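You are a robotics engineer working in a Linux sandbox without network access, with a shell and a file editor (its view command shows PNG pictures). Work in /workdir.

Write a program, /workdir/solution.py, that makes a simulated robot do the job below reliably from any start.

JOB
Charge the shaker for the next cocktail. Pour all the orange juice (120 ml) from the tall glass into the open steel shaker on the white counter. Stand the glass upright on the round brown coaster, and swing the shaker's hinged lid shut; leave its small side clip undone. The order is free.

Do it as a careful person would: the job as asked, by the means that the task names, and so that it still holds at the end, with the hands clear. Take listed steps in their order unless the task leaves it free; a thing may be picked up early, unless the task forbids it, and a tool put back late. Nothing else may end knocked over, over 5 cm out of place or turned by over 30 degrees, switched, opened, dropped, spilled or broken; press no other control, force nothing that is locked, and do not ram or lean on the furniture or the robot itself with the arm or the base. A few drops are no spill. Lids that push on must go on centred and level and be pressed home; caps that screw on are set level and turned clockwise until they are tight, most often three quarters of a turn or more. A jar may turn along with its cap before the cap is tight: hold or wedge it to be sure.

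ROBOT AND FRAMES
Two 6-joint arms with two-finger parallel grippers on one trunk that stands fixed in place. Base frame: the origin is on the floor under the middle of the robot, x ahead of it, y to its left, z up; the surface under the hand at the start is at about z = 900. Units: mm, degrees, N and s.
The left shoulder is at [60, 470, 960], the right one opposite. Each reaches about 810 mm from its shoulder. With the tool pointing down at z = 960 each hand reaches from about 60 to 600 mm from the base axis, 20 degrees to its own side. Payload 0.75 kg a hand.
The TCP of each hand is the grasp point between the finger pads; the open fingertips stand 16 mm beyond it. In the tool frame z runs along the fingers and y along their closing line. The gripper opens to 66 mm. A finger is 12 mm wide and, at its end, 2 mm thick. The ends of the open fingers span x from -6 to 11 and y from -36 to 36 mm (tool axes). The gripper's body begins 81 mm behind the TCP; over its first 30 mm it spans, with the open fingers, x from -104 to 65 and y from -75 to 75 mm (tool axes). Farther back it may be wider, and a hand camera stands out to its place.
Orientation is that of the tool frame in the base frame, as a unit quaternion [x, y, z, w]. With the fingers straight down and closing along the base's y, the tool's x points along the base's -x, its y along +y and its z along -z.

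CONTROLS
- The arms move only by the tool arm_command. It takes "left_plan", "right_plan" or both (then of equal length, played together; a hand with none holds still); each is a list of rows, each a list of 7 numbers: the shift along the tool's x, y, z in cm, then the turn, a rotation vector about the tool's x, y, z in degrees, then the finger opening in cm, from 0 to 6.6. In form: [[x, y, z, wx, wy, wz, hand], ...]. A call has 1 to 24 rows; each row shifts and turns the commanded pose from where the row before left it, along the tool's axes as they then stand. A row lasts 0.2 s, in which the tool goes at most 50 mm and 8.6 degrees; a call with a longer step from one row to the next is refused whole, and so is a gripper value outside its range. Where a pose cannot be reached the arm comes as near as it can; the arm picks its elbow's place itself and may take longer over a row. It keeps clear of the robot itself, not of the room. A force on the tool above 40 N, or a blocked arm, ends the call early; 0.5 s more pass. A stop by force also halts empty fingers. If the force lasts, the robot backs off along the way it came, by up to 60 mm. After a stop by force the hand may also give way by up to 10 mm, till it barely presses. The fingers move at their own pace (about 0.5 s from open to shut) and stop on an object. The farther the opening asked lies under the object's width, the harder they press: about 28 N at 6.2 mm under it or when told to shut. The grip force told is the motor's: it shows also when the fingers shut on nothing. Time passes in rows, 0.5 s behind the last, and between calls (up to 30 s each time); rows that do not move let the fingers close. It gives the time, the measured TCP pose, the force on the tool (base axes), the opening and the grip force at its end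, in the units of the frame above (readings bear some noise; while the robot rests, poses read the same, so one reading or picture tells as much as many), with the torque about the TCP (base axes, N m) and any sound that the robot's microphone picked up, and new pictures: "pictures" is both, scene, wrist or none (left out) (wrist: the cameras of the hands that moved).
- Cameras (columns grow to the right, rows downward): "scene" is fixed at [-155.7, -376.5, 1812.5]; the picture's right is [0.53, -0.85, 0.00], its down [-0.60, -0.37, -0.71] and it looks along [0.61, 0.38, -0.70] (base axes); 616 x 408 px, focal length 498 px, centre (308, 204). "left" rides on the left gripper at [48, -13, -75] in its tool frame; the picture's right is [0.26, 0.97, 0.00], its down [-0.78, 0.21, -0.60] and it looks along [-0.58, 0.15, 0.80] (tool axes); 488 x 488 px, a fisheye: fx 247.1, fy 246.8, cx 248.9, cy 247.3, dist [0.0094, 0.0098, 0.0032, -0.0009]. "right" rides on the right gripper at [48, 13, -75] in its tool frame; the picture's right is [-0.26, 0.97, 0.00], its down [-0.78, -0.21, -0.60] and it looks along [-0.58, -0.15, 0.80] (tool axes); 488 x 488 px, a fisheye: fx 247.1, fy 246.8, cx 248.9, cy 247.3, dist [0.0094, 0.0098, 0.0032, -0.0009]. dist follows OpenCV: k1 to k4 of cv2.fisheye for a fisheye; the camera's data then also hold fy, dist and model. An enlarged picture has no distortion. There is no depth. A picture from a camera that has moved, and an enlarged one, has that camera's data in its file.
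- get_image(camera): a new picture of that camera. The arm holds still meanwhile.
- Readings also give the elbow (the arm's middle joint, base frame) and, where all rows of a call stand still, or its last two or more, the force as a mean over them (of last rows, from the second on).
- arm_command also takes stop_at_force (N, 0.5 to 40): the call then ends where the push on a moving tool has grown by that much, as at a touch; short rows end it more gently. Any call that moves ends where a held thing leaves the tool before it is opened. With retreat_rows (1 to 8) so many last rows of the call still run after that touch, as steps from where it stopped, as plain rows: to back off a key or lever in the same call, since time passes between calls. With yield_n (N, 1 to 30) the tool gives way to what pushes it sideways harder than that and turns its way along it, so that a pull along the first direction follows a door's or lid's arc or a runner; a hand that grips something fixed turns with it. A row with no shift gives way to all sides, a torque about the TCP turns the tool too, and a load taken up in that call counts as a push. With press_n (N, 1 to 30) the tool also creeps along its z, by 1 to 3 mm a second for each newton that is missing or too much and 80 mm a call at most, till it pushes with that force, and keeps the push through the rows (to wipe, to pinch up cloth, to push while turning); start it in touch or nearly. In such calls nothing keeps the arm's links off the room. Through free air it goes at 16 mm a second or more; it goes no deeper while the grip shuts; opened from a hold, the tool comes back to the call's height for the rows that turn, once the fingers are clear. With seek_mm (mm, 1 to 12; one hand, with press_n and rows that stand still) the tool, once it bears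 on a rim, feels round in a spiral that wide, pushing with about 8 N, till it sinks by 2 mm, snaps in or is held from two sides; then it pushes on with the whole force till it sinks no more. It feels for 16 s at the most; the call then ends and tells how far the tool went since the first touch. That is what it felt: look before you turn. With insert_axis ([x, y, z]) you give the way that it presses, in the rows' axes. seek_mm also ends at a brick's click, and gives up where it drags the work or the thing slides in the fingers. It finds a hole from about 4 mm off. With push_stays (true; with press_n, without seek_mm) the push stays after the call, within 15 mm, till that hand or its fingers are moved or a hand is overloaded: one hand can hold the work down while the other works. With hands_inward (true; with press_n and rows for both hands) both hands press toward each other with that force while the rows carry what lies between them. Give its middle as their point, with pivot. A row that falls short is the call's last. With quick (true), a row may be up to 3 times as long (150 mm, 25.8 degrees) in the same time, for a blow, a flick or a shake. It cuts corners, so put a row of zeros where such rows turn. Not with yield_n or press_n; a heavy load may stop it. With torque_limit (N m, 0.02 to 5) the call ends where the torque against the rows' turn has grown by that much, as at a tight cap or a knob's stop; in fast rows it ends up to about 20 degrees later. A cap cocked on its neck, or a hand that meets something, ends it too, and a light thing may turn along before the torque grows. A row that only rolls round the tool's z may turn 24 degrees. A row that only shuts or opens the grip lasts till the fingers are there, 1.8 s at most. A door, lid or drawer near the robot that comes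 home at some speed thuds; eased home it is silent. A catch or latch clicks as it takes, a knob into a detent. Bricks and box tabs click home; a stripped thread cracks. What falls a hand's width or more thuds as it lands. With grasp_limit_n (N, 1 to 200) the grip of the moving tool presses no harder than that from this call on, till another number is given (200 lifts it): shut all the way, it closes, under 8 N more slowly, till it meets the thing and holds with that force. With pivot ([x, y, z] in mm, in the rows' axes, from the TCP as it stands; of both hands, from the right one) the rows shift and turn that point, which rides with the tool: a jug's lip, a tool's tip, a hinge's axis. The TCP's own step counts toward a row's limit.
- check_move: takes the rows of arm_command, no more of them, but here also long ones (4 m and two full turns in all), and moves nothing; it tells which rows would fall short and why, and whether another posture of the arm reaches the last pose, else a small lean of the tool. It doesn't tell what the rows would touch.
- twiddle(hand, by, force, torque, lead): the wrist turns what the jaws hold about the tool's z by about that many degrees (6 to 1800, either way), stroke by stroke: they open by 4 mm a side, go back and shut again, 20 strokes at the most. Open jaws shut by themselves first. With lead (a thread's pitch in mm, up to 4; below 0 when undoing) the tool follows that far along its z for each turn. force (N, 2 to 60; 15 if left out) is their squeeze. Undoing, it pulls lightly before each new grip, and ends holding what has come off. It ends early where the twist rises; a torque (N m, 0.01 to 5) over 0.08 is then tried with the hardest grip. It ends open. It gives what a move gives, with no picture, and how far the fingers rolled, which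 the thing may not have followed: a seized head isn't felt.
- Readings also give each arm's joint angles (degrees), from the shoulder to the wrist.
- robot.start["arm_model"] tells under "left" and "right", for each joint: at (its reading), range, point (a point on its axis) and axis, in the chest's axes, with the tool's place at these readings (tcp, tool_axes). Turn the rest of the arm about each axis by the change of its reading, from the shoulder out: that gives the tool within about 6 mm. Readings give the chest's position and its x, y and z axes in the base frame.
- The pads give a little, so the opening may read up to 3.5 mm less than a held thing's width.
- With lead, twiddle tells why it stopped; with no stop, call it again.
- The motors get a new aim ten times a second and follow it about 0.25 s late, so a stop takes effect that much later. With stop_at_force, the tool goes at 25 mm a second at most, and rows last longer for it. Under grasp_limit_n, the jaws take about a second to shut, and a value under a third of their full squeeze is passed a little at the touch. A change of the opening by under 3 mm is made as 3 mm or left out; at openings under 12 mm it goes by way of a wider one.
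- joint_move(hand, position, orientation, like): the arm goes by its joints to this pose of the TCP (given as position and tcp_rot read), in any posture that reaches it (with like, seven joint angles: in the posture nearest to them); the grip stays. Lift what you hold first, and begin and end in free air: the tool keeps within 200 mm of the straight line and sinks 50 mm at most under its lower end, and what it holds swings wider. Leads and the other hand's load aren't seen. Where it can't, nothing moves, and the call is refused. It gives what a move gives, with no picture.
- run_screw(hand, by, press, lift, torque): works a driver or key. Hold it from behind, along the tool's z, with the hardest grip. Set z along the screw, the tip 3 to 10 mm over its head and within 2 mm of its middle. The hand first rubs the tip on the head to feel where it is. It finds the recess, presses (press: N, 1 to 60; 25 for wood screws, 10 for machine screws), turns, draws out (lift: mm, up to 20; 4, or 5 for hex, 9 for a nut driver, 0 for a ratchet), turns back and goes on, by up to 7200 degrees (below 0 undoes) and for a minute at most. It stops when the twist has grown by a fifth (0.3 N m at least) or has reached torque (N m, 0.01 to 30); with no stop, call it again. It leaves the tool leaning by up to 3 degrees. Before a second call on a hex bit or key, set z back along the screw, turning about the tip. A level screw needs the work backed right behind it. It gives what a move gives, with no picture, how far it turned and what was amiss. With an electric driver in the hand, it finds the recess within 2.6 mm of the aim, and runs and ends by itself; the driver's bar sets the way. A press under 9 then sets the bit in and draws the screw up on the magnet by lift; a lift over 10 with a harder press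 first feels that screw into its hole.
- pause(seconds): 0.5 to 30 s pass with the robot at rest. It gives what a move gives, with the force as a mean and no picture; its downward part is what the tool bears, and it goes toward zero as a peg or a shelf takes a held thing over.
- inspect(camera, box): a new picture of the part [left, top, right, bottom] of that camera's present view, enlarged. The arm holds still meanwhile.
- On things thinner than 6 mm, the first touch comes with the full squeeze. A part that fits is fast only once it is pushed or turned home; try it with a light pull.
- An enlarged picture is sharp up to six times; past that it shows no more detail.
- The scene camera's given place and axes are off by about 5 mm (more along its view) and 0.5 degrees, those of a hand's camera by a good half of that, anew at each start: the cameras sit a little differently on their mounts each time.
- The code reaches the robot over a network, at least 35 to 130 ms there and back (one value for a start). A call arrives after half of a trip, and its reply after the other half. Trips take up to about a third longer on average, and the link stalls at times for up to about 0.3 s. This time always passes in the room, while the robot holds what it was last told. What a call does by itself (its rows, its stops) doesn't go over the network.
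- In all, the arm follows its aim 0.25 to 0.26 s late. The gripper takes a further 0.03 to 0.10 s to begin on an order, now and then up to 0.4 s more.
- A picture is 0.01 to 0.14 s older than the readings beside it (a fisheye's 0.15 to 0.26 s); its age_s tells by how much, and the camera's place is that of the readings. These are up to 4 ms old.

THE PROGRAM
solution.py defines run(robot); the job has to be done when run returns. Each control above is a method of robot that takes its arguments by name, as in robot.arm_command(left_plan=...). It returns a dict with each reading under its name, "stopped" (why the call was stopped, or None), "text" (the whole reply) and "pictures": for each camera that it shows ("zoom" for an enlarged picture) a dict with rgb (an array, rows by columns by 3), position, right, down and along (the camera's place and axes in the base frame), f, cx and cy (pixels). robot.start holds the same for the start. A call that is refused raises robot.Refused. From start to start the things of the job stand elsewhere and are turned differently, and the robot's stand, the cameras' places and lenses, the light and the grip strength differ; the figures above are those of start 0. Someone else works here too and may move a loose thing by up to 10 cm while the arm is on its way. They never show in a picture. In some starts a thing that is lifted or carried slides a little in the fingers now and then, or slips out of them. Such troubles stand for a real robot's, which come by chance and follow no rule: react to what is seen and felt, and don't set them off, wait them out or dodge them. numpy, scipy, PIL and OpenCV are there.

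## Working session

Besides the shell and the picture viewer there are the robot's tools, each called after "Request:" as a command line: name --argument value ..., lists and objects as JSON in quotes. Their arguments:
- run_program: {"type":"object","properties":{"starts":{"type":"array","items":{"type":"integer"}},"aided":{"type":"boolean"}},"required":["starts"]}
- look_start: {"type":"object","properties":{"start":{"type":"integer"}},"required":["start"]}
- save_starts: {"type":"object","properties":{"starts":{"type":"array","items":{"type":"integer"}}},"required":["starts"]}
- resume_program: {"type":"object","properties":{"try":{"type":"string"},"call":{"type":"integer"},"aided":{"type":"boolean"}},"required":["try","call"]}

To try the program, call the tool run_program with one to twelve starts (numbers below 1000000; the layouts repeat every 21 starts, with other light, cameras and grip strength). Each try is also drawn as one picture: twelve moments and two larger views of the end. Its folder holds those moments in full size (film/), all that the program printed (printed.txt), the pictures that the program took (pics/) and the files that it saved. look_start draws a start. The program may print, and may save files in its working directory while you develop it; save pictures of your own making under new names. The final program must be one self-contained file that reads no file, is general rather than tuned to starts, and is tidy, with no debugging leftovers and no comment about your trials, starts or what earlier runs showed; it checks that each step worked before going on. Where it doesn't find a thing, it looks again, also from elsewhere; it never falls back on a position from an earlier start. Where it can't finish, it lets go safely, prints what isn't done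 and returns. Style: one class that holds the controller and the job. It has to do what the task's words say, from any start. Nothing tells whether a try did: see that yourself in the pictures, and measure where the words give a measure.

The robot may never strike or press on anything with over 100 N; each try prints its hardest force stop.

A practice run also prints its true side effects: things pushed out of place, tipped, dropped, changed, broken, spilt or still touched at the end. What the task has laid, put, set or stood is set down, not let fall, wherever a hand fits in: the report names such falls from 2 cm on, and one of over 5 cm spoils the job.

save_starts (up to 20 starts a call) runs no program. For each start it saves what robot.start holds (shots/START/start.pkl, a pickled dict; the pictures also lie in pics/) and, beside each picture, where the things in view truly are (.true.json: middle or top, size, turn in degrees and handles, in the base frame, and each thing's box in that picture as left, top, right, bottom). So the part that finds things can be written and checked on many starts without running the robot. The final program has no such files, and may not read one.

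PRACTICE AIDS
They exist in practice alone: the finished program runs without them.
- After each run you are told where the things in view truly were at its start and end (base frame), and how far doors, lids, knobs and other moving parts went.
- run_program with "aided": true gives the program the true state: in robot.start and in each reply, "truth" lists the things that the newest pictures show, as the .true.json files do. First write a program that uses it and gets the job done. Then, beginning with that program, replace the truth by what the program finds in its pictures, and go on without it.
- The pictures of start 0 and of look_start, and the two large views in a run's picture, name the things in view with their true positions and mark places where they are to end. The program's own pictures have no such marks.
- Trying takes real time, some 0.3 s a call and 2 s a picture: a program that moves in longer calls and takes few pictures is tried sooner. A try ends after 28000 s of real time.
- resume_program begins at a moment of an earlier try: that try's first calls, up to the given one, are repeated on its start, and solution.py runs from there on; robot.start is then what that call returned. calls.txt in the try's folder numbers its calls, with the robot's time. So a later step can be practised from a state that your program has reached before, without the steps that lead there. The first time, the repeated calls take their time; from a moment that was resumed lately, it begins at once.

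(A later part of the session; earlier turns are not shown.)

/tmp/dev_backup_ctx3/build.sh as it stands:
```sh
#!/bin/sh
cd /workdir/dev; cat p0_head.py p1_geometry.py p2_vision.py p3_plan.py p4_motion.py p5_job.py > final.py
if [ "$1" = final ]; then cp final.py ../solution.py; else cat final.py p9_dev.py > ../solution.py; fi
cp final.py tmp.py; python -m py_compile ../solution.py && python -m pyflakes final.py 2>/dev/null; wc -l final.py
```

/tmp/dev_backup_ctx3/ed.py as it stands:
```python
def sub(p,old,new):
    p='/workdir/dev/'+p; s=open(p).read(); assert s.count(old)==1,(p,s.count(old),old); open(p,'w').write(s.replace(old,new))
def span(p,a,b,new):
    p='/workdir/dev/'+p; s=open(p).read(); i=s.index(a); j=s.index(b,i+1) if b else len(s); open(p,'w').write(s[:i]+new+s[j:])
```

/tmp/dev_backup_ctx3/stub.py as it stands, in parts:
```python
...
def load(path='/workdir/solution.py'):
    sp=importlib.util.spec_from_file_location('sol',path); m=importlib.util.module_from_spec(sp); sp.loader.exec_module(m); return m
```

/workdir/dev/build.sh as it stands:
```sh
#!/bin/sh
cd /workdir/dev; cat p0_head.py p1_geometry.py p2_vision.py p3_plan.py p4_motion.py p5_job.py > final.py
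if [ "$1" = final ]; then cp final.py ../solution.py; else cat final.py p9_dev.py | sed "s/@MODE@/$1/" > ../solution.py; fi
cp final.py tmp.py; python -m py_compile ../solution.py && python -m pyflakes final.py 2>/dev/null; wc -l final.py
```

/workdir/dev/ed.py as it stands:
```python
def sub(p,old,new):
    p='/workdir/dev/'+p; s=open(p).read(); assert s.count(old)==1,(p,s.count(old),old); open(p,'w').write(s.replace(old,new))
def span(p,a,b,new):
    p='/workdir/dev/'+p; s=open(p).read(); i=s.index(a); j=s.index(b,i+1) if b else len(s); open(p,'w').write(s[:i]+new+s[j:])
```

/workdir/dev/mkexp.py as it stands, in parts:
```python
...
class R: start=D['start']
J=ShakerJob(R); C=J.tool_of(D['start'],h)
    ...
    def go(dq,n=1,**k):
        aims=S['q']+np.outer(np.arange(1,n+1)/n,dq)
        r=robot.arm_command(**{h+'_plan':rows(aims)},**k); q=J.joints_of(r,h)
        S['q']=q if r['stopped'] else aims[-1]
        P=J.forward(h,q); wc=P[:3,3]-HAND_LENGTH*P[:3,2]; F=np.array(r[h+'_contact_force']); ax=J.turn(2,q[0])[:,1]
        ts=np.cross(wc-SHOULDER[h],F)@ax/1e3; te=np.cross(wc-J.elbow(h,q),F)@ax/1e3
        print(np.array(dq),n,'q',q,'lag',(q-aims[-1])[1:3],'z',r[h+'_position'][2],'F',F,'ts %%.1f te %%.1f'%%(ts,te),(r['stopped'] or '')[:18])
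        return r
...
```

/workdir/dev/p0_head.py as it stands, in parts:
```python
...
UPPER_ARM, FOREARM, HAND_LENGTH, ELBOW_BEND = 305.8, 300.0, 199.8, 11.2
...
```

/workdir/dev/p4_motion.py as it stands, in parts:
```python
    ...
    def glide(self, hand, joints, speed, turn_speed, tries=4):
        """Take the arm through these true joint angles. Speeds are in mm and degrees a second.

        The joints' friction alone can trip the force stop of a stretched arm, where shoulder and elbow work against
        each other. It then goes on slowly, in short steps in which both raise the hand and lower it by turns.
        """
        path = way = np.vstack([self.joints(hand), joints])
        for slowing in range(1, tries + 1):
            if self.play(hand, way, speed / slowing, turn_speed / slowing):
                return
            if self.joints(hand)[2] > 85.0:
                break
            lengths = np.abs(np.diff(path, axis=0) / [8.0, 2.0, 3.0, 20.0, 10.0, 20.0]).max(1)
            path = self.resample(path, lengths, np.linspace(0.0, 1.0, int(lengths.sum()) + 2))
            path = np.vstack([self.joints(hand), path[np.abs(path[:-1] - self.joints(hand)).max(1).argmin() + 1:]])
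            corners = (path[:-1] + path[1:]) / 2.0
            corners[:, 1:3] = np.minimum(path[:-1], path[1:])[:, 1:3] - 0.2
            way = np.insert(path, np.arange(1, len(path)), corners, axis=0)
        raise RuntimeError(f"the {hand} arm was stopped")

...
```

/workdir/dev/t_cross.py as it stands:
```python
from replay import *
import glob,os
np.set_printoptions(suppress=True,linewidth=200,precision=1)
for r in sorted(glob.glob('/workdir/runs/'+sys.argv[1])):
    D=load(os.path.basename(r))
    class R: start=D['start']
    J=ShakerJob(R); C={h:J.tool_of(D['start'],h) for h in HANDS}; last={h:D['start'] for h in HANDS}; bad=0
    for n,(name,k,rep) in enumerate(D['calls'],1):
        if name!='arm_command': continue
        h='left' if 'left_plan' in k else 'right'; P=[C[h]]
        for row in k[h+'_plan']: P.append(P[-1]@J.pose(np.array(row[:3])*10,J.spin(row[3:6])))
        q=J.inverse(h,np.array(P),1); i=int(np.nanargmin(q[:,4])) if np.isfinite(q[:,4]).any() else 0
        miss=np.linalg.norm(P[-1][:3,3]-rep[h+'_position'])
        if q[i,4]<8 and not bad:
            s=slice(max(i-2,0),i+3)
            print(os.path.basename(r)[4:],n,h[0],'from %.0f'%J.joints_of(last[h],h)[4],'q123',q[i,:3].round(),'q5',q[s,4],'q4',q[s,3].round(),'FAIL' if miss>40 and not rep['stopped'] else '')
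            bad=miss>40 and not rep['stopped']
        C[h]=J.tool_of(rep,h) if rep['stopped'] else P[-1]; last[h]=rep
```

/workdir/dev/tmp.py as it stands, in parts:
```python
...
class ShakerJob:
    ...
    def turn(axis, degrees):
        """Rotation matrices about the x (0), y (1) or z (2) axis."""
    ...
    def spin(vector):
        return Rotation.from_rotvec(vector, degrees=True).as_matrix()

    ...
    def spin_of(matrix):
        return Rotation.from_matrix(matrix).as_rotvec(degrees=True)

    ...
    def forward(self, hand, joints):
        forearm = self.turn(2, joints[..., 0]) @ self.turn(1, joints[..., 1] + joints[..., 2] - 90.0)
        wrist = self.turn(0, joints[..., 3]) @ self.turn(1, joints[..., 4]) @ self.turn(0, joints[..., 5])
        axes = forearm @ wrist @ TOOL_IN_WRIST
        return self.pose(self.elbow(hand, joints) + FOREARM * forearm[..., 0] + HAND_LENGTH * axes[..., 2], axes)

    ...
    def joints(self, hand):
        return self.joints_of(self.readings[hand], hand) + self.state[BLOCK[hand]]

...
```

View /workdir/runs/020_start29/film.png

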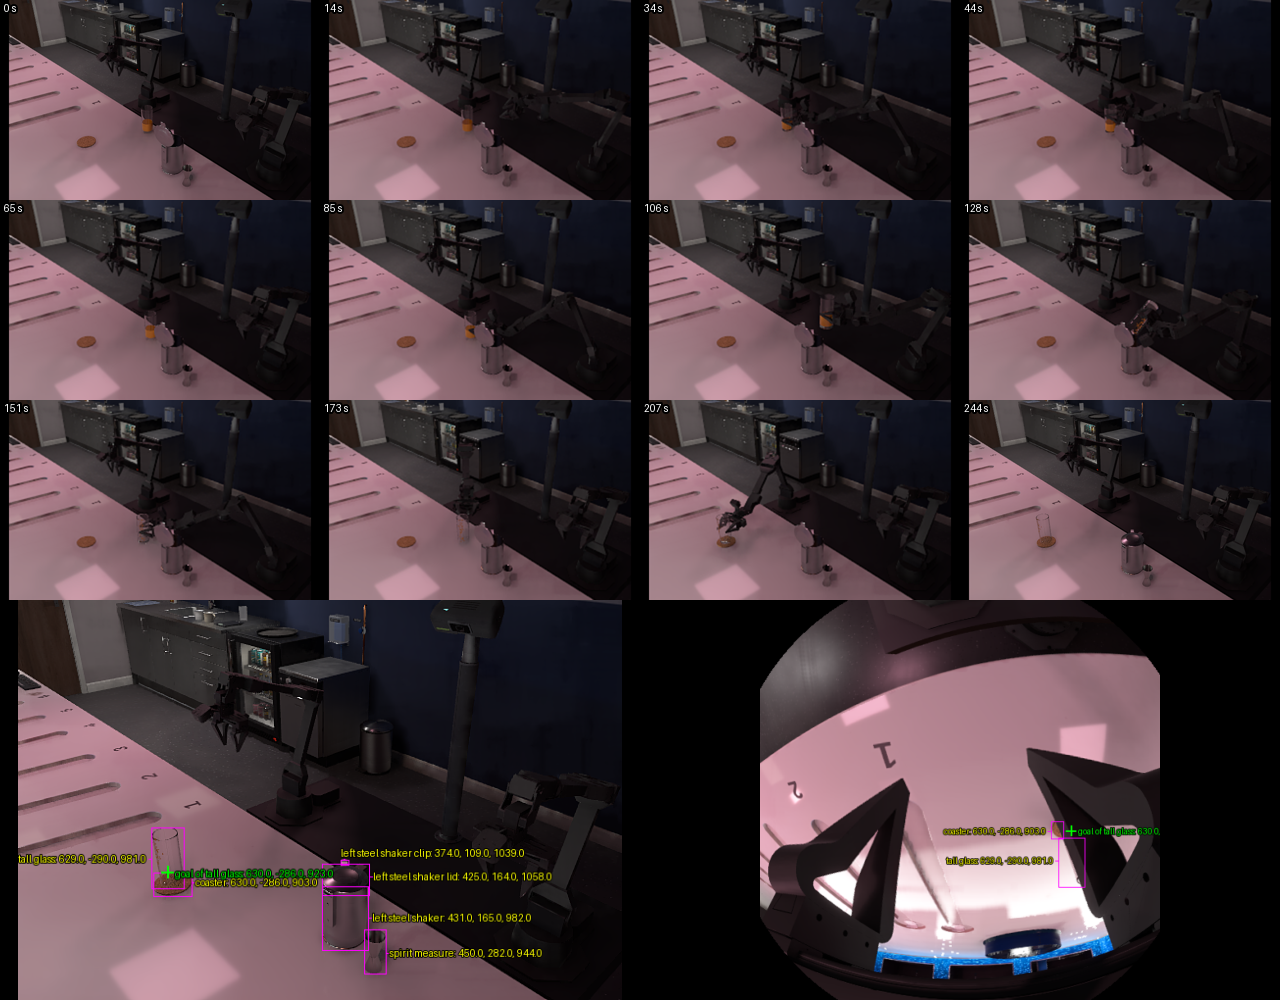

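```bash
cd /workdir; cut -c1-190 runs/020_start29/dev.txt | sed -n 12,50p; echo; cut -c1-220 runs/020_start26/dev.txt | sed -n 30,60p; ls runs/020_start29/film runs/020_start29/pics | head -80
```

```text
[9 0s]   fit coaster scene m 0.90 sh 1.00 su 1.5 err [ 3  2 -1]
[10 0s]   fit glass scene m 0.83 sh 1.00 su 0.7 err [5 6 1] tilt 0/0
[10 0s]  plan {'cost': 2, 'hand': 'left', 'gap': 21, 'bearing': -55}  [-76  20 112 -33 -41  24] [-72  31  83 -43 -25  39]
[10 0s] take_glass
[12 17s]  travel left [-76  20 112 -33 -41  24] off [ 0.1 -0.2 -0.3 -0.4  0.1  0.9]
[14 18s]   fit glass left m 0.77 sh 1.00 su 1.2 err [7 0 0] tilt 0/0
[16 20s]   fit glass left m 0.70 sh 1.00 su 0.6 err [7 0 0] tilt 0/0
[20 24s]   fit glass left m 0.67 sh 1.00 su 1.2 err [ 7 -1  0] tilt 0/0
[22 26s]   fit glass left m 0.64 sh 1.00 su 0.5 err [ 7 -1  0] tilt 0/0
[24 28s]   fit glass left m 0.58 sh 1.00 su 1.0 err [7 0 0] tilt 0/0
[29 37s]   fit glass left m 0.65 sh 0.60 su 4.7 err [7 0 4] tilt 3/1
[29 37s] PRINT Setback in pour_juice: the glass has slid in the fingers
[29 37s] pour_juice
[30 37s]   fit shaker scene m 0.68 sh 0.97 su 0.1 err [ 5 -1  0] yaw 1
[30 37s]   lid read 95.0 true 95.0
[31 37s]   fit coaster scene m 0.92 sh 1.00 su 0.9 err [ 6 -4 -1]
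[31 37s] put_down left
[32 37s]   fit shaker scene m 0.67 sh 0.97 su 0.1 err [ 4 -2  0] yaw 1
[32 37s]   lid read 95.0 true 95.0
[33 37s]   fit coaster scene m 0.92 sh 1.00 su 0.7 err [ 5 -4 -1]
[33 37s]  plan {'cost': 2, 'hand': 'left', 'gap': 31, 'bearing': -57}  [-67  14 114 -18 -36  14] [-66  21  94 -22 -24  20]
[34 41s]  travel left [-66  21  94 -22 -24  20] off [ 0.2  0.1 -0.7 -0.3  0.2  1. ]
[34 41s] lower_glass
[35 41s]   fit glass left m 0.57 sh 0.55 su 0.5 err [5 1 1] tilt 1/2
[44 54s] TRUTH moved glass [341.0, -89.0, 976.0] [343.0, -91.0, 975.0] yaw 24.0 24.0 tilt 0
[46 57s]   fit glass left m 0.73 sh 0.74 su 0.5 err [5 2 0] tilt 0/0
[48 65s]  travel left [  0 -19  91   0 108   0] off [ 0.1 -0.8  0.2  0.  -0.3  0. ]
[49 65s]   fit glass scene m 0.88 sh 0.82 su 1.1 err [5 0 0] tilt 0/0
[49 65s]  plan {'cost': 1, 'hand': 'left', 'gap': 21, 'bearing': -63}  [-63  13 124   0 -41   0] [-63  24  96   0 -25   0]
[49 65s] take_glass
[51 74s]  travel left [-63  13 124   0 -41   0] off [ 0.3 -0.3 -0.2  0.4  0.1  0.4]
[53 75s]   fit glass left m 0.77 sh 1.00 su 0.5 err [5 0 0] tilt 0/0
[56 78s]   fit glass left m 0.78 sh 1.00 su 0.6 err [5 0 0] tilt 0/0
[61 83s]   fit glass left m 0.74 sh 1.00 su 0.3 err [5 0 0] tilt 0/0
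[66 89s]   fit glass left m 0.67 sh 1.00 su 0.8 err [5 0 0] tilt 0/0
[70 97s]   fit glass left m 0.55 sh 0.99 su 0.3 err [ 4 -1  0] tilt 1/1
[71 97s]   fit shaker scene m 0.69 sh 0.97 su 0.1 err [ 4 -1  0] yaw 1
[71 97s]   lid read 95.0 true 95.0
[71 97s]  plan {'cost': 2, 'hand': 'left', 'gap': 24, 'bearing': -72, 'side': 78, 'offset': 0}  [ -32  -18  124 -101   41  109] [-20   0 107 -87  72 -14]

[37 52s]   fit shaker scene m 0.64 sh 1.00 su 0.3 err [-7  3  0] yaw -1
[37 52s]   lid read 92.5 true 95.0
[45 78s]   fit glass right m 0.70 sh 0.78 su 0.7 err [ 1  0 -9] tilt 1/2
[45 78s]   orange -0.03
[45 78s] stand_glass
[46 78s]   fit coaster scene m 0.93 sh 1.00 su 0.6 err [-8 -3 -1]
[46 78s]  plan {'cost': 0, 'hand': 'right', 'gap': 31, 'bearing': 29}  [ 30  10 124   0 -38  -1] [ 29  16 105   0 -25  -1]
[49 91s] TEXT right hand out of reach, approached as far as the arm can: row 10 (row 10: the arm can't take that pose from this posture; short by 15.0 mm and 1.0 degrees)
[49 91s]  travel right [ 29  16 105   0 -25  -1] off [ 21.5 -14.4  -7.6 -35.7  25.   35.1]
[49 91s] PRINT Setback in stand_glass: the right arm was stopped
[49 91s] stand_glass
[50 91s]   fit coaster scene m 0.93 sh 1.00 su 0.4 err [-8 -3 -1]
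[50 91s]  plan {'cost': 0, 'hand': 'right', 'gap': 31, 'bearing': 29}  [ 29  10 124   0 -38  -1] [ 29  16 105   0 -25  -1]
[51 95s]  travel right [ 29  16 105   0 -25  -1] off [-0.3  1.1  0.2 -0.2 -0.1 -0.5]
[52 95s]   fit coaster scene m 0.92 sh 0.75 su 0.3 err [-8 -3 -1]
[52 95s] lower_glass
[53 95s]   fit glass right m 0.68 sh 0.77 su 0.2 err [-5  2  0] tilt 1/2
[63 110s] TRUTH moved glass [577.0, -184.0, 981.0] [571.0, -187.0, 981.0] yaw 54.0 67.0 tilt 0
[64 110s]   fit glass right m 0.69 sh 0.94 su 0.9 err [-4  1  0] tilt 0/0
[65 116s]  travel right [ -1 -20  92   2 109   2] off [ 1.3  1.   0.1 -1.1 -0.4  1. ]
[66 116s]   fit glass scene m 0.71 sh 1.00 su 1.4 err [-5 -3  0] tilt 0/0
[67 116s]   fit coaster scene m 0.91 sh 0.77 su 1.4 err [-6 -2 -1]
[67 116s] shut_lid
[68 116s]   fit shaker scene m 0.65 sh 1.00 su 0.4 err [-5  2  1] yaw -0
[68 116s]   lid read 95.0 true 95.0
[68 116s]  plan {'cost': 4, 'hand': 'left', 'gap': 30, 'bearing': -7, 'pitch': 25} [ 0  0 60] [-76  20  67  63  72 -78] [-62  -5 108  52  55 -78]
[70 123s]  travel left [-76  20  67  63  72 -78] off [-0.1  0.1 -0.2  0.5 -0.   0. ]
[71 123s]   fit shaker scene m 0.65 sh 1.00 su 0.3 err [-5  2  1] yaw -0
[71 123s]   lid read 92.5 true 95.0
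[73 124s]   fit shaker left m 0.61 sh 0.35 su 2.1 err [-4 -3  1] yaw -0
[74 126s] TRUTH lid 95.0 90.3
runs/020_start29/film:
00_0s.png
01_14s.png
02_34s.png
03_44s.png
04_65s.png
05_85s.png
06_106s.png
07_128s.png
08_151s.png
09_173s.png
10_207s.png
11_244s.png

runs/020_start29/pics:
000_left.json
000_left.png
000_right.json
000_right.png
000_scene.json
000_scene.png
001_scene.json
001_scene.png
002_left.json
002_left.png
003_right.json
003_right.png
004_zoom.json
004_zoom.png
005_zoom.json
005_zoom.png
007_zoom.json
007_zoom.png
008_zoom.json
008_zoom.png
009_zoom.json
009_zoom.png
010_zoom.json
010_zoom.png
011_zoom.json
011_zoom.png
016_left.json
016_left.png
019_left.json
019_left.png
023_left.json
023_left.png
026_left.json
026_left.png
028_left.json
028_left.png
034_left.json
034_left.png
035_zoom.json
035_zoom.png
036_zoom.json
036_zoom.png
037_zoom.json
037_zoom.png
038_zoom.json
038_zoom.png
041_left.json
041_left.png
055_left.json
055_left.png
059_zoom.json
059_zoom.png
064_left.json
064_left.png
067_left.json
067_left.png
073_left.json
073_left.png
079_left.json
079_left.png
085_left.json
085_left.png
086_zoom.json
086_zoom.png
090_zoom.json
```

```bash
cd /workdir; cat > dev/t_end.py <<'EOF'
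import sys,glob,pickle,cv2,numpy as np
ims=[]
for r in sorted(glob.glob(sys.argv[1])):
    L=pickle.load(open(r+'/log.pkl','rb'))['log']
    e=[x for x in L if x['name']=='glass' and not x['job']['juice'] and x['job']['holder']]
    if not e: continue
    im=cv2.imdecode(e[0]['picture']['rgb'],1)[...,::-1]
    im=cv2.resize(np.ascontiguousarray(im[40:450,40:450]),(330,330),interpolation=cv2.INTER_AREA); cv2.putText(im,r.split('_')[-1],(5,18),0,.6,(0,255,0),2); ims.append(im)
while len(ims)%4: ims.append(ims[0]*0)
cv2.imwrite('/tmp/end.png',np.vstack([np.hstack(ims[i:i+4]) for i in range(0,len(ims),4)]))
EOF
python dev/t_end.py 'runs/020_*'
```

```text
(no output)
```

View /tmp/end.png

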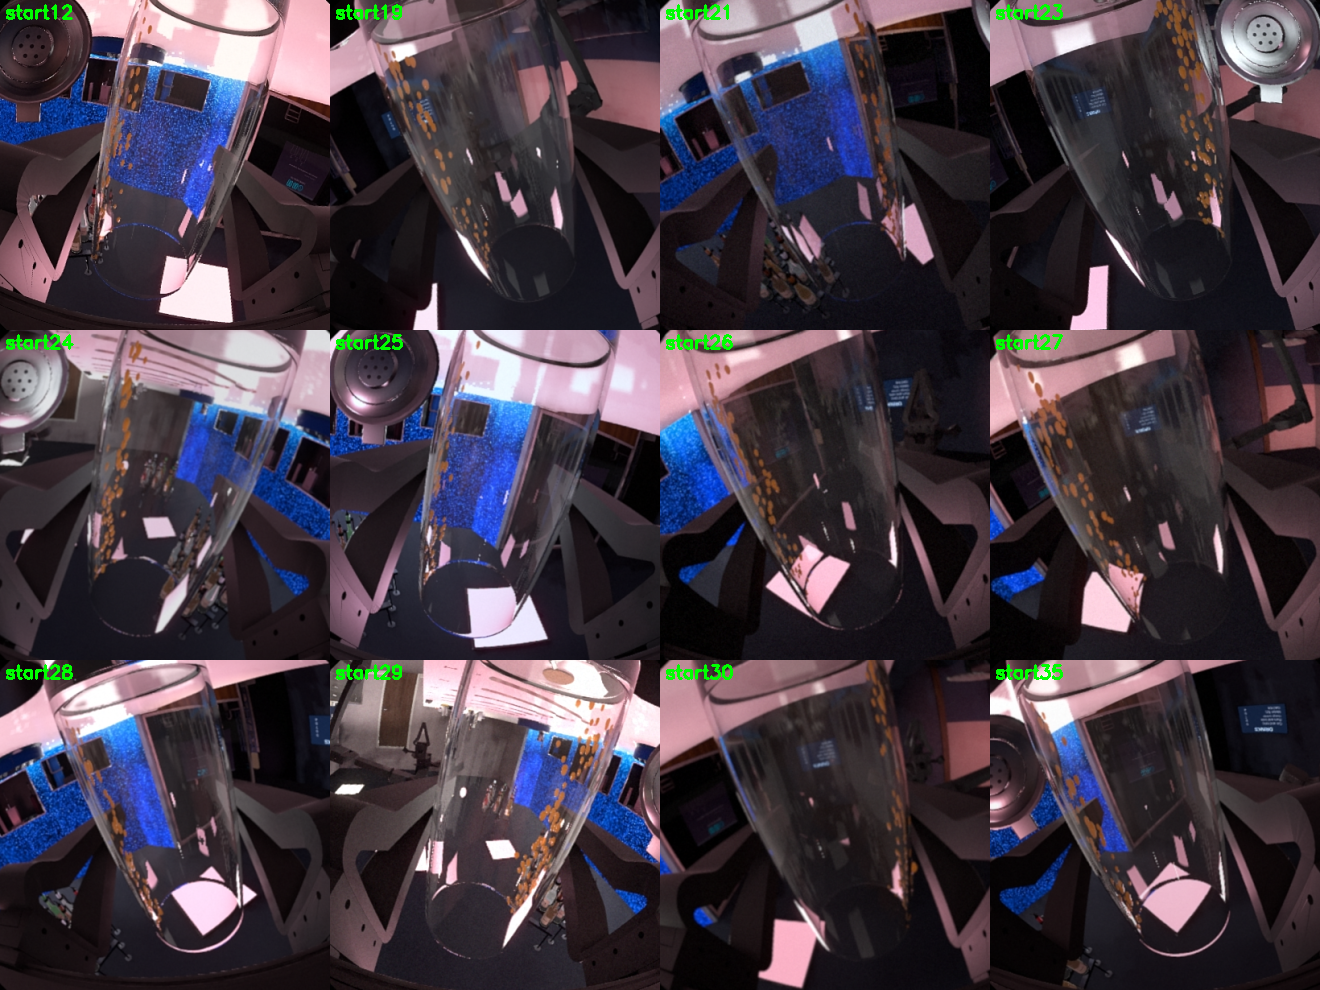

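```bash
cd /workdir/dev; cat > /tmp/e2.py <<'EOF'
from ed import *
sub('p4_motion.py','''            if self.joints(hand)[2] > 85.0:
''','''            if self.readings[hand]["stopped"] and self.joints(hand)[2] > 85.0:
''')
EOF
PYTHONPATH=. python /tmp/e2.py && ./build.sh
```

```text
1271 final.py
```

Request:
run_program --starts '[31,32,33,34,36,37,38,39,40,41,42,43]' --aided true

```text
start 31: the program ran to its end; ended at 136 s after 88 calls; force stops 0; side effects: none; picture: runs/021_start31/film.png
truly, at the start (base frame, mm): tall glass middle [587.0, -73.0, 975.0], turned -159.0 degrees; left steel shaker middle [532.0, 97.0, 982.0], turned -76.0 degrees; coaster middle [421.0, -149.0, 903.0], turned -98.0 degrees; left steel shaker lid middle [587.0, 111.0, 1115.0], turned to 95.0 degrees (shut 0.0, open 105.0); spirit measure middle [450.0, 325.0, 944.0], turned -90.0 degrees
truly, at the end (base frame, mm): tall glass middle [415.0, -147.0, 981.0], turned -166.0 degrees; left steel shaker middle [532.0, 97.0, 982.0], turned -76.0 degrees; coaster middle [422.0, -148.0, 903.0], turned -97.0 degrees; left steel shaker lid middle [527.0, 96.0, 1058.0], turned to -0.0 degrees (shut 0.0, open 105.0); spirit measure middle [450.0, 325.0, 944.0], turned -90.0 degrees
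truly, parts that move: left steel shaker lid turns from 0 (shut) to 105 (open) degrees: 95 at the start, -0 to 95 on the way, -0 at the end; left steel shaker clip turns from 0 (shut) to 50 (open) degrees: 50 at the start, 50 to 50 on the way, 50 at the end

start 32: the program ran to its end; ended at 119 s after 75 calls; force stops 0; side effects: none; picture: runs/021_start32/film.png
truly, at the start (base frame, mm): tall glass middle [560.0, -107.0, 975.0], turned 35.0 degrees; left steel shaker middle [354.0, 50.0, 982.0], turned -132.0 degrees; coaster middle [502.0, -296.0, 903.0], turned -56.0 degrees; left steel shaker lid middle [396.0, 13.0, 1115.0], turned to 95.0 degrees (shut 0.0, open 105.0); spirit measure middle [450.0, 240.0, 944.0], turned -90.0 degrees; left steel shaker clip middle [275.0, 59.0, 1039.0], turned to 50.0 degrees (shut 0.0, open 50.0)
truly, at the end (base frame, mm): tall glass middle [500.0, -297.0, 981.0], turned 20.0 degrees; left steel shaker middle [354.0, 50.0, 982.0], turned -132.0 degrees; coaster middle [502.0, -296.0, 903.0], turned -56.0 degrees; left steel shaker lid middle [350.0, 54.0, 1058.0], turned to -0.0 degrees (shut 0.0, open 105.0); spirit measure middle [450.0, 240.0, 944.0], turned -90.0 degrees; left steel shaker clip middle [275.0, 59.0, 1039.0], turned to 50.0 degrees (shut 0.0, open 50.0)
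truly, parts that move: left steel shaker lid turns from 0 (shut) to 105 (open) degrees: 95 at the start, -0 to 95 on the way, -0 at the end; left steel shaker clip turns from 0 (shut) to 50 (open) degrees: 50 at the start, 50 to 50 on the way, 50 at the end

start 33: the program ran to its end; ended at 121 s after 77 calls; force stops 0; side effects: none; picture: runs/021_start33/film.png
truly, at the start (base frame, mm): tall glass middle [392.0, -120.0, 975.0], turned 50.0 degrees; left steel shaker middle [493.0, 67.0, 982.0], turned -130.0 degrees; coaster middle [545.0, -387.0, 903.0], turned 171.0 degrees; left steel shaker lid middle [536.0, 31.0, 1115.0], turned to 95.0 degrees (shut 0.0, open 105.0); spirit measure middle [364.0, 200.0, 944.0], turned -90.0 degrees; left steel shaker clip middle [414.0, 74.0, 1039.0], turned to 50.0 degrees (shut 0.0, open 50.0)
truly, at the end (base frame, mm): tall glass middle [552.0, -390.0, 981.0], turned 25.0 degrees; left steel shaker middle [493.0, 67.0, 982.0], turned -130.0 degrees; coaster middle [546.0, -387.0, 903.0], turned 171.0 degrees; left steel shaker lid middle [489.0, 71.0, 1058.0], turned to -0.0 degrees (shut 0.0, open 105.0); spirit measure middle [364.0, 200.0, 944.0], turned -90.0 degrees; left steel shaker clip middle [414.0, 74.0, 1039.0], turned to 50.0 degrees (shut 0.0, open 50.0)
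truly, parts that move: left steel shaker lid turns from 0 (shut) to 105 (open) degrees: 95 at the start, -0 to 95 on the way, -0 at the end; left steel shaker clip turns from 0 (shut) to 50 (open) degrees: 50 at the start, 50 to 50 on the way, 50 at the end

start 34: the program ran to its end; ended at 122 s after 80 calls; force stops 0; side effects: none; picture: runs/021_start34/film.png
truly, at the start (base frame, mm): tall glass middle [586.0, -156.0, 975.0], turned 72.0 degrees; left steel shaker middle [549.0, 34.0, 982.0], turned 60.0 degrees; coaster middle [409.0, -288.0, 903.0], turned -33.0 degrees; left steel shaker lid middle [500.0, 62.0, 1115.0], turned to 95.0 degrees (shut 0.0, open 105.0); spirit measure middle [450.0, 251.0, 944.0], turned -90.0 degrees
truly, at the end (base frame, mm): tall glass middle [411.0, -294.0, 981.0], turned 117.0 degrees; left steel shaker middle [549.0, 34.0, 982.0], turned 60.0 degrees; coaster middle [408.0, -287.0, 903.0], turned -32.0 degrees; left steel shaker lid middle [554.0, 31.0, 1058.0], turned to -0.0 degrees (shut 0.0, open 105.0); spirit measure middle [450.0, 251.0, 944.0], turned -90.0 degrees
truly, parts that move: left steel shaker lid turns from 0 (shut) to 105 (open) degrees: 95 at the start, -0 to 95 on the way, -0 at the end; left steel shaker clip turns from 0 (shut) to 50 (open) degrees: 50 at the start, 50 to 50 on the way, 50 at the end

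start 36: the program ran to its end; ended at 127 s after 76 calls; force stops 0; side effects: none; picture: runs/021_start36/film.png
truly, at the start (base frame, mm): tall glass middle [432.0, -181.0, 975.0], turned -52.0 degrees; left steel shaker middle [406.0, -22.0, 982.0], turned 171.0 degrees; coaster middle [617.0, -299.0, 903.0], turned 94.0 degrees; left steel shaker lid middle [397.0, -77.0, 1115.0], turned to 95.0 degrees (shut 0.0, open 105.0); spirit measure middle [500.0, 213.0, 944.0], turned -90.0 degrees; left steel shaker clip middle [370.0, 49.0, 1039.0], turned to 50.0 degrees (shut 0.0, open 50.0)
truly, at the end (base frame, mm): tall glass middle [618.0, -296.0, 981.0], turned -62.0 degrees; left steel shaker middle [406.0, -22.0, 982.0], turned 171.0 degrees; coaster middle [617.0, -299.0, 903.0], turned 94.0 degrees; left steel shaker lid middle [407.0, -16.0, 1058.0], turned to -0.0 degrees (shut 0.0, open 105.0); spirit measure middle [500.0, 213.0, 944.0], turned -90.0 degrees; left steel shaker clip middle [370.0, 49.0, 1039.0], turned to 50.0 degrees (shut 0.0, open 50.0)
truly, parts that move: left steel shaker lid turns from 0 (shut) to 105 (open) degrees: 95 at the start, -0 to 95 on the way, -0 at the end; left steel shaker clip turns from 0 (shut) to 50 (open) degrees: 50 at the start, 50 to 50 on the way, 50 at the end

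start 37: the program ran to its end; ended at 124 s after 74 calls; force stops 0; side effects: none; picture: runs/021_start37/film.png
truly, at the start (base frame, mm): tall glass middle [461.0, -55.0, 975.0], turned -86.0 degrees; left steel shaker middle [408.0, 73.0, 982.0], turned -12.0 degrees; coaster middle [418.0, -250.0, 903.0], turned -71.0 degrees; left steel shaker lid middle [420.0, 129.0, 1115.0], turned to 95.0 degrees (shut 0.0, open 105.0); spirit measure middle [423.0, 350.0, 944.0], turned -90.0 degrees
truly, at the end (base frame, mm): tall glass middle [405.0, -246.0, 981.0], turned -165.0 degrees; left steel shaker middle [408.0, 73.0, 982.0], turned -12.0 degrees; coaster middle [419.0, -249.0, 903.0], turned -70.0 degrees; left steel shaker lid middle [407.0, 68.0, 1058.0], turned to -0.0 degrees (shut 0.0, open 105.0); spirit measure middle [423.0, 350.0, 944.0], turned -90.0 degrees
truly, parts that move: left steel shaker lid turns from 0 (shut) to 105 (open) degrees: 95 at the start, -0 to 95 on the way, -0 at the end; left steel shaker clip turns from 0 (shut) to 50 (open) degrees: 50 at the start, 50 to 50 on the way, 50 at the end

start 38: the program ran to its end; ended at 174 s after 88 calls; force stops 0; side effects: none; picture: runs/021_start38/film.png
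truly, at the start (base frame, mm): tall glass middle [308.0, -136.0, 975.0], turned -177.0 degrees; left steel shaker middle [401.0, -1.0, 982.0], turned -123.0 degrees; coaster middle [455.0, -437.0, 903.0], turned -149.0 degrees; left steel shaker lid middle [448.0, -32.0, 1115.0], turned to 95.0 degrees (shut 0.0, open 105.0); spirit measure middle [353.0, 200.0, 944.0], turned -90.0 degrees
truly, at the end (base frame, mm): tall glass middle [458.0, -430.0, 981.0], turned 134.0 degrees; left steel shaker middle [401.0, -1.0, 982.0], turned -123.0 degrees; coaster middle [456.0, -436.0, 903.0], turned -149.0 degrees; left steel shaker lid middle [396.0, 2.0, 1058.0], turned to -0.0 degrees (shut 0.0, open 105.0); spirit measure middle [353.0, 200.0, 944.0], turned -90.0 degrees
truly, parts that move: left steel shaker lid turns from 0 (shut) to 105 (open) degrees: 95 at the start, -0 to 95 on the way, -0 at the end; left steel shaker clip turns from 0 (shut) to 50 (open) degrees: 50 at the start, 50 to 50 on the way, 50 at the end

start 39: the program ran to its end; ended at 121 s after 74 calls; force stops 0; side effects: none; picture: runs/021_start39/film.png
truly, at the start (base frame, mm): tall glass middle [468.0, -248.0, 975.0], turned 150.0 degrees; left steel shaker middle [491.0, 66.0, 982.0], turned 168.0 degrees; coaster middle [648.0, -302.0, 903.0], turned -9.0 degrees; left steel shaker lid middle [478.0, 10.0, 1115.0], turned to 95.0 degrees (shut 0.0, open 105.0); spirit measure middle [450.0, 293.0, 944.0], turned -90.0 degrees; left steel shaker clip middle [460.0, 139.0, 1039.0], turned to 50.0 degrees (shut 0.0, open 50.0)
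truly, at the end (base frame, mm): tall glass middle [649.0, -299.0, 981.0], turned 145.0 degrees; left steel shaker middle [491.0, 66.0, 982.0], turned 168.0 degrees; coaster middle [649.0, -302.0, 903.0], turned -8.0 degrees; left steel shaker lid middle [492.0, 71.0, 1058.0], turned to -0.0 degrees (shut 0.0, open 105.0); spirit measure middle [450.0, 293.0, 944.0], turned -90.0 degrees; left steel shaker clip middle [460.0, 139.0, 1039.0], turned to 50.0 degrees (shut 0.0, open 50.0)
truly, parts that move: left steel shaker lid turns from 0 (shut) to 105 (open) degrees: 95 at the start, -0 to 95 on the way, -0 at the end; left steel shaker clip turns from 0 (shut) to 50 (open) degrees: 50 at the start, 50 to 50 on the way, 50 at the end

start 40: the program ran to its end; ended at 120 s after 81 calls; force stops 0; side effects: none; picture: runs/021_start40/film.png
truly, at the start (base frame, mm): tall glass middle [547.0, 30.0, 975.0], turned -109.0 degrees; left steel shaker middle [363.0, 128.0, 982.0], turned -140.0 degrees; coaster middle [484.0, -94.0, 903.0], turned -126.0 degrees; left steel shaker lid middle [399.0, 84.0, 1115.0], turned to 95.0 degrees (shut 0.0, open 105.0); spirit measure middle [450.0, 348.0, 944.0], turned -90.0 degrees; left steel shaker clip middle [286.0, 148.0, 1039.0], turned to 50.0 degrees (shut 0.0, open 50.0)
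truly, at the end (base frame, mm): tall glass middle [484.0, -94.0, 981.0], turned -95.0 degrees; left steel shaker middle [363.0, 128.0, 982.0], turned -140.0 degrees; coaster middle [484.0, -94.0, 903.0], turned -125.0 degrees; left steel shaker lid middle [359.0, 132.0, 1058.0], turned to -0.0 degrees (shut 0.0, open 105.0); spirit measure middle [450.0, 348.0, 944.0], turned -90.0 degrees; left steel shaker clip middle [286.0, 148.0, 1039.0], turned to 50.0 degrees (shut 0.0, open 50.0)
truly, parts that move: left steel shaker lid turns from 0 (shut) to 105 (open) degrees: 95 at the start, -0 to 95 on the way, -0 at the end; left steel shaker clip turns from 0 (shut) to 50 (open) degrees: 50 at the start, 50 to 50 on the way, 50 at the end

start 41: the program ran to its end; ended at 119 s after 76 calls; force stops 0; side effects: none; picture: runs/021_start41/film.png
truly, at the start (base frame, mm): tall glass middle [403.0, -187.0, 975.0], turned 79.0 degrees; left steel shaker middle [367.0, 39.0, 982.0], turned -20.0 degrees; coaster middle [583.0, -277.0, 903.0], turned -101.0 degrees; left steel shaker lid middle [387.0, 92.0, 1115.0], turned to 95.0 degrees (shut 0.0, open 105.0); spirit measure middle [382.0, 200.0, 944.0], turned -90.0 degrees
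truly, at the end (base frame, mm): tall glass middle [583.0, -272.0, 981.0], turned 79.0 degrees; left steel shaker middle [367.0, 39.0, 982.0], turned -20.0 degrees; coaster middle [584.0, -277.0, 903.0], turned -101.0 degrees; left steel shaker lid middle [365.0, 34.0, 1058.0], turned to -0.0 degrees (shut 0.0, open 105.0); spirit measure middle [382.0, 200.0, 944.0], turned -90.0 degrees
truly, parts that move: left steel shaker lid turns from 0 (shut) to 105 (open) degrees: 95 at the start, -0 to 95 on the way, -0 at the end; left steel shaker clip turns from 0 (shut) to 50 (open) degrees: 50 at the start, 50 to 50 on the way, 50 at the end

start 42: the program ran to its end; ended at 120 s after 87 calls; force stops 0; side effects: none; picture: runs/021_start42/film.png
truly, at the start (base frame, mm): tall glass middle [460.0, -163.0, 975.0], turned -169.0 degrees; left steel shaker middle [501.0, 2.0, 982.0], turned 12.0 degrees; coaster middle [452.0, -294.0, 903.0], turned -42.0 degrees; left steel shaker lid middle [489.0, 58.0, 1115.0], turned to 95.0 degrees (shut 0.0, open 105.0); spirit measure middle [450.0, 168.0, 944.0], turned -90.0 degrees
truly, at the end (base frame, mm): tall glass middle [454.0, -292.0, 981.0], turned 160.0 degrees; left steel shaker middle [501.0, 2.0, 982.0], turned 12.0 degrees; coaster middle [453.0, -294.0, 903.0], turned -42.0 degrees; left steel shaker lid middle [502.0, -3.0, 1058.0], turned to -0.0 degrees (shut 0.0, open 105.0); spirit measure middle [450.0, 168.0, 944.0], turned -90.0 degrees
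truly, parts that move: left steel shaker lid turns from 0 (shut) to 105 (open) degrees: 95 at the start, -0 to 95 on the way, -0 at the end; left steel shaker clip turns from 0 (shut) to 50 (open) degrees: 50 at the start, 50 to 50 on the way, 50 at the end

start 43: the program ran to its end; ended at 177 s after 119 calls; force stops 0; side effects: none; picture: runs/021_start43/film.png
truly, at the start (base frame, mm): tall glass middle [375.0, 77.0, 975.0], turned 72.0 degrees; left steel shaker middle [501.0, 122.0, 982.0], turned -164.0 degrees; coaster middle [558.0, -136.0, 903.0], turned -168.0 degrees; left steel shaker lid middle [516.0, 67.0, 1115.0], turned to 95.0 degrees (shut 0.0, open 105.0); spirit measure middle [450.0, 400.0, 944.0], turned -90.0 degrees; left steel shaker clip middle [438.0, 171.0, 1039.0], turned to 50.0 degrees (shut 0.0, open 50.0)
truly, at the end (base frame, mm): tall glass middle [557.0, -138.0, 981.0], turned 85.0 degrees; left steel shaker middle [501.0, 122.0, 982.0], turned -164.0 degrees; coaster middle [559.0, -136.0, 903.0], turned -168.0 degrees; left steel shaker lid middle [499.0, 127.0, 1058.0], turned to -0.0 degrees (shut 0.0, open 105.0); left steel shaker clip middle [438.0, 171.0, 1039.0], turned to 50.0 degrees (shut 0.0, open 50.0)
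truly, parts that move: left steel shaker lid turns from 0 (shut) to 105 (open) degrees: 95 at the start, -0 to 95 on the way, -0 at the end; left steel shaker clip turns from 0 (shut) to 50 (open) degrees: 50 at the start, 50 to 50 on the way, 50 at the end
```

```bash
cd /workdir; grep -E "PRINT|CRASH|TRUTH moved|REFUSED|STOP|out of reach" runs/021_*/dev.txt | cut -c1-200; grep -c " search" runs/021_*/dev.txt;  cut -c1-200 runs/021_start37/dev.txt | grep -A16 stand_glass; cut -c1-200 runs/021_start38/dev.txt | grep -E "travel|plan|search"; python dev/t_cross.py 'runs/021_*' | tail -30
```

```text
runs/021_start38/dev.txt:[29 40s] TEXT right hand out of reach, approached as far as the arm can: row 18 (row 18: the arm can't take that pose from this posture; short by 3.0 mm and 1.0 degrees)
runs/021_start43/dev.txt:[55 87s] TRUTH moved glass [481.0, -56.0, 979.0] [480.0, -54.0, 975.0] yaw 96.0 95.0 tilt 0
runs/021_start31/dev.txt:1
runs/021_start32/dev.txt:1
runs/021_start33/dev.txt:1
runs/021_start34/dev.txt:1
runs/021_start36/dev.txt:1
runs/021_start37/dev.txt:1
runs/021_start38/dev.txt:1
runs/021_start39/dev.txt:1
runs/021_start40/dev.txt:1
runs/021_start41/dev.txt:1
runs/021_start42/dev.txt:1
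runs/021_start43/dev.txt:2
[41 74s] stand_glass
[42 74s]   fit coaster scene m 0.92 sh 1.00 su 1.0 err [-8 10 -1]
[42 74s]  plan {'cost': 1, 'hand': 'right', 'gap': 35, 'bearing': 15}  [ 57 -15 150  62 -48 -40] [ 46 -11 135  60 -36 -47]
[43 80s]  travel right [ 46 -11 135  60 -36 -47] off [-0.2 -0.2 -0.5  0.1 -0.  -0.1]
[44 80s]   fit coaster scene m 0.92 sh 0.75 su 0.5 err [-8 10 -1]
[44 80s] lower_glass
[45 80s]   fit glass right m 0.79 sh 0.85 su 0.1 err [ 3  7 -1] tilt 1/2
[54 92s]   fit glass right m 0.70 sh 1.00 su 0.7 err [4 6 0] tilt 0/0
[56 100s]  travel right [  0 -19  91   3 107  -2] off [-0.3 -0.5  0.2  0.1 -0.3 -0.2]
[57 100s]   fit glass scene m 0.67 sh 1.00 su 2.3 err [1 7 0] tilt 0/0
[58 100s]   fit coaster scene m 0.67 sh 0.77 su 1.3 err [-2  6 -1]
[58 100s] shut_lid
[59 100s]   fit shaker scene m 0.72 sh 1.00 su 0.3 err [4 8 0] yaw -1
[59 100s]   lid read 95.0 true 95.0
[59 100s]  plan {'cost': 0, 'hand': 'left', 'gap': 25, 'bearing': -48, 'pitch': 35} [ 0  0 40] [-31 -11 100 -22  39  28] [-52   5  96   6  27  -8]
[61 106s]  travel left [-31 -11 100 -22  39  28] off [-0.4 -0.2 -0.3  1.  -0.1 -0.5]
[62 106s]   fit shaker scene m 0.71 sh 1.00 su 0.3 err [4 8 0] yaw -1
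[0 0s] search glass shaker coaster measure
[10 0s]  plan {'cost': 3, 'hand': 'right', 'gap': 21, 'bearing': 22}  [ 96  -5 148  80 -77 -36] [ 74  -4 136  66 -59 -43]
[12 18s]  travel right [ 96  -5 148  80 -77 -36] off [-0.1 -0.6 -0.1 -0.3  0.  -0.5]
[28 34s]  plan {'cost': 7, 'hand': 'right', 'gap': 26, 'bearing': 14, 'side': -52, 'offset': -9}  [ 81  25  70 -85  67  93] [52 11 79 38 38 83]
[38 86s]  travel right [ 81  25  70 -85  67  93] off [ 0.2 -0.9 -1.   1.5 -0.1 -0.6]
[54 117s]  plan {'cost': 2, 'hand': 'right', 'gap': 27, 'bearing': -26}  [ 41  -6 147  76 -72 -38] [ 27  -7 137  69 -58 -46]
[56 127s]  travel right [ 27  -7 137  69 -58 -46] off [ 0.3 -0.8  0.1  1.5  0.7  0. ]
[70 149s]  travel right [ -1 -19  90  -1 108  -1] off [-1.4  0.1 -0.6  1.4  0.3 -1.1]
[73 149s]  plan {'cost': 1, 'hand': 'right', 'gap': 21, 'bearing': 64, 'pitch': 35} [ 0  0 40] [ 35  16  67  31  50 -38] [ 54  11  87  15  31 -19]
[75 154s]  travel right [ 35  16  67  31  50 -38] off [-0.4 -0.6 -0.6  1.1  0.6 -0. ]
[83 171s]  travel right [  0 -19  90   0 109  -2] off [-1.2  0.4 -0.4  1.2  0.4 -0.9]
```

```bash
cd /workdir; cat dev/mkexp.py; cat dev/calls.py; sed -n 26,32p runs/021_start38/calls.txt | cut -c1-200; python - <<'EOF'
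import pickle,numpy as np
C=pickle.load(open('/workdir/runs/021_start38/log.pkl','rb'))['calls']
for i in (26,27,28,29): print(i+1,C[i][0],len(C[i][1].get('right_plan',[])),C[i][2].get('right_joint angles'))
EOF
```

```text
from replay import *
run,call,h,body=sys.argv[1],int(sys.argv[2]),sys.argv[3],open(sys.argv[4]).read()
D=load(run)
class R: start=D['start']
J=ShakerJob(R); C=J.tool_of(D['start'],h)
for name,k,rep in D['calls'][:call]:
    if name=='arm_command' and h+'_plan' in k:
        for row in k[h+'_plan']: C=C@J.pose(np.array(row[:3])*10,J.spin(row[3:6]))
        if rep['stopped']: C=J.tool_of(rep,h)
        q=J.inverse(h,C,1 if J.joints_of(rep,h)[4]>0 else -1); op=row[6]
src=open('final.py').read()+'''
def run(robot):
    J=ShakerJob.__new__(ShakerJob); h=%r; S=dict(q=np.array(%r),op=%r)
    np.set_printoptions(precision=1,suppress=True,linewidth=200)
    def rows(aims):
        T=J.forward(h,np.vstack([S['q'],aims])); st=np.linalg.inv(T[:-1])@T[1:]
        return np.column_stack([st[:,:3,3]/10,J.spin_of(st[:,:3,:3]),[S['op']]*len(st)]).tolist()
    def go(dq,n=1,**k):
        aims=S['q']+np.outer(np.arange(1,n+1)/n,dq)
        r=robot.arm_command(**{h+'_plan':rows(aims)},**k); q=J.joints_of(r,h)
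        S['q']=q if r['stopped'] else aims[-1]
        P=J.forward(h,q); wc=P[:3,3]-HAND_LENGTH*P[:3,2]; F=np.array(r[h+'_contact_force']); ax=J.turn(2,q[0])[:,1]
        ts=np.cross(wc-SHOULDER[h],F)@ax/1e3; te=np.cross(wc-J.elbow(h,q),F)@ax/1e3
        print(np.array(dq),n,'q',q,'lag',(q-aims[-1])[1:3],'z',r[h+'_position'][2],'F',F,'ts %%.1f te %%.1f'%%(ts,te),(r['stopped'] or '')[:18])
        return r
'''%(h,q.round(3).tolist(),op)+body
open('../solution.py','w').write(src)
import pickle,sys,numpy as np
C=pickle.load(open(f'/workdir/runs/{sys.argv[1]}/log.pkl','rb'))['calls']
for rng in sys.argv[2:]:
    a,b=map(int,rng.split('-'))
    for i in range(a,b+1):
        n,k,r=C[i-1]
        if n not in('arm_command','joint_move'): continue
        h=k.get('hand') or ('left' if 'left_plan' in k else 'right')
        I=lambda v:np.round(v).astype(int).tolist()
        g=[t for t in r.get('truth') or [] if 'glass' in t['name']]
        print(i,'%.1f'%r['time'],h[0],'J'+str(I(np.delete(k['like'],2))) if n=='joint_move' else 'rows%d'%len(k[h+'_plan']),'q',I(np.delete(r[h+'_joint angles'],2)),'p',I(r[h+'_position']),'F',I(r[h+'_contact_force']),'w',r[h+'_width'],'STOP' if r['stopped'] else '',r.get('heard') or '')
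26 34.5 s arm_command
27 34.6 s get_image
28 34.8 s inspect
29 39.7 s arm_command
30 44.9 s arm_command
31 50.2 s arm_command
32 55.4 s arm_command
27 get_image 0 None
28 inspect 0 None
29 arm_command 19 [87.6, -27.0, 0.0, 129.6, -1.0, -0.1, 21.7]
30 arm_command 23 [91.6, -35.3, 0.0, 127.3, -38.3, 16.5, 59.1]
```

```bash
cd /workdir/dev; cat > /tmp/body.py <<'EOF'
    print(S['q'])
    tgt=np.array([86.,-25.,129.,20.,-22.,0.]); go(tgt-S['q'],20)
    q0=S['q'].copy()
    for miss in (0,0.3,0.8):
      for rate in (0,0.6,1.2,2.0):
        o='miss %.1f rate %.1f:'%(miss,rate)
        for step in (1.0,2.0,3.0,5.0,7.0):
            o+='  %d '%step
            for ph in (0,.25,.5,.75):
                q5=np.arange(-12,12)*step+ph*step; q5=q5[np.abs(q5)<21]
                if q5[0]>-16: q5=np.concatenate([[-17,-13],q5[2:]])
                d=(q5+22)[:,None]*np.array([0.1,-0.1,0,-rate,1,rate])
                T=J.forward(h,np.vstack([q0,q0+d])); Z=J.forward(h,np.vstack([q0,q0+d]))
                e=J.turn(2,q0[0])@J.turn(1,q0[1]+q0[2]-90)@J.turn(0,q0[3]-22*rate)
                T[1:,:3,:3]=J.spin(e[:,2]*miss)@T[1:,:3,:3]; T[1:,:3,3]+=HAND_LENGTH*(T[1:,:3,2]-Z[1:,:3,2])
                st=np.linalg.inv(T[:-1])@T[1:]
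                r=robot.check_move(right_plan=np.column_stack([st[:,:3,3]/10,J.spin_of(st[:,:3,:3]),[S['op']]*len(st)]).tolist())
                o+='X' if 'short' in r['text'] else '.'
                if 'short' in r['text'] and not S.get('said'): S['said']=1; print(r)
        print(o)
    print(r)
EOF
python mkexp.py 021_start38 28 right /tmp/body.py
```

```text
(no output)
```

Request:
resume_program --try "021_start38" --call 28

```text
start 38: the program ran to its end; ended at 59 s after 241 calls; force stops 0; side effects: highball is still touched; picture: runs/022_start38/film.png
truly, at the start (base frame, mm): tall glass middle [308.0, -136.0, 975.0], turned -177.0 degrees; left steel shaker middle [401.0, -1.0, 982.0], turned -123.0 degrees; coaster middle [455.0, -437.0, 903.0], turned -149.0 degrees; left steel shaker lid middle [448.0, -32.0, 1115.0], turned to 95.0 degrees (shut 0.0, open 105.0); spirit measure middle [353.0, 200.0, 944.0], turned -90.0 degrees
truly, at the end (base frame, mm): tall glass middle [106.0, -52.0, 1183.0], turned -121.0 degrees; left steel shaker middle [401.0, -1.0, 982.0], turned -123.0 degrees; coaster middle [455.0, -437.0, 903.0], turned -149.0 degrees; left steel shaker lid middle [448.0, -32.0, 1115.0], turned to 95.0 degrees (shut 0.0, open 105.0); left steel shaker clip middle [321.0, -5.0, 1039.0], turned to 50.0 degrees (shut 0.0, open 50.0); spirit measure middle [353.0, 200.0, 944.0], turned -90.0 degrees
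truly, parts that move: left steel shaker lid turns from 0 (shut) to 105 (open) degrees: 95 at the start, 95 to 95 on the way, 95 at the end; left steel shaker clip turns from 0 (shut) to 50 (open) degrees: 50 at the start, 50 to 50 on the way, 50 at the end
[ 74.8  -5.4 134.2  67.  -58.2 -43.1]
[ 11.2 -19.6  -5.2 -47.   36.2  43.1] 20 q [ 86.3 -23.  130.2  20.9 -21.8  -1.5] lag [2.  1.2] z 1182.0 F [ -2.4   4.2 -12.4] ts 3.6 te 3.2 
{'stopped': None, 'text': "right hand would fall short: row 12 (row 12: the arm can't take that pose from this posture; short by 5.0 mm and 1.0 degrees; another posture of the arm reaches the last pose)", 'right hand would fall short': "row 12 (row 12: the arm can't take that pose from this posture; short by 5.0 mm and 1.0 degrees; another posture of the arm reaches the last pose)", 'pictures': {}}
miss 0.0 rate 0.0:  1 ....  2 X...  3 ....  5 ....  7 X...
miss 0.0 rate 0.6:  1 ....  2 ....  3 ....  5 ..X.  7 X.X.
miss 0.0 rate 1.2:  1 ....  2 ....  3 X...  5 X.X.  7 X.X.
miss 0.0 rate 2.0:  1 ....  2 ....  3 X...  5 XXXX  7 XXXX
miss 0.3 rate 0.0:  1 ....  2 ....  3 ....  5 ....  7 ....
miss 0.3 rate 0.6:  1 ....  2 ....  3 ....  5 ....  7 ....
miss 0.3 rate 1.2:  1 ....  2 ....  3 ....  5 ....  7 ....
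miss 0.3 rate 2.0:  1 ....  2 ....  3 ....  5 ....  7 X...
miss 0.8 rate 0.0:  1 ....  2 ....  3 ....  5 ....  7 ....
miss 0.8 rate 0.6:  1 ....  2 ....  3 ....  5 ....  7 ....
miss 0.8 rate 1.2:  1 ....  2 ....  3 ....  5 ....  7 ....
miss 0.8 rate 2.0:  1 ....  2 ....  3 ....  5 ....  7 ....
{'stopped': None, 'text': 'every row is in reach', 'every row is in reach': '', 'pictures': {}}
```

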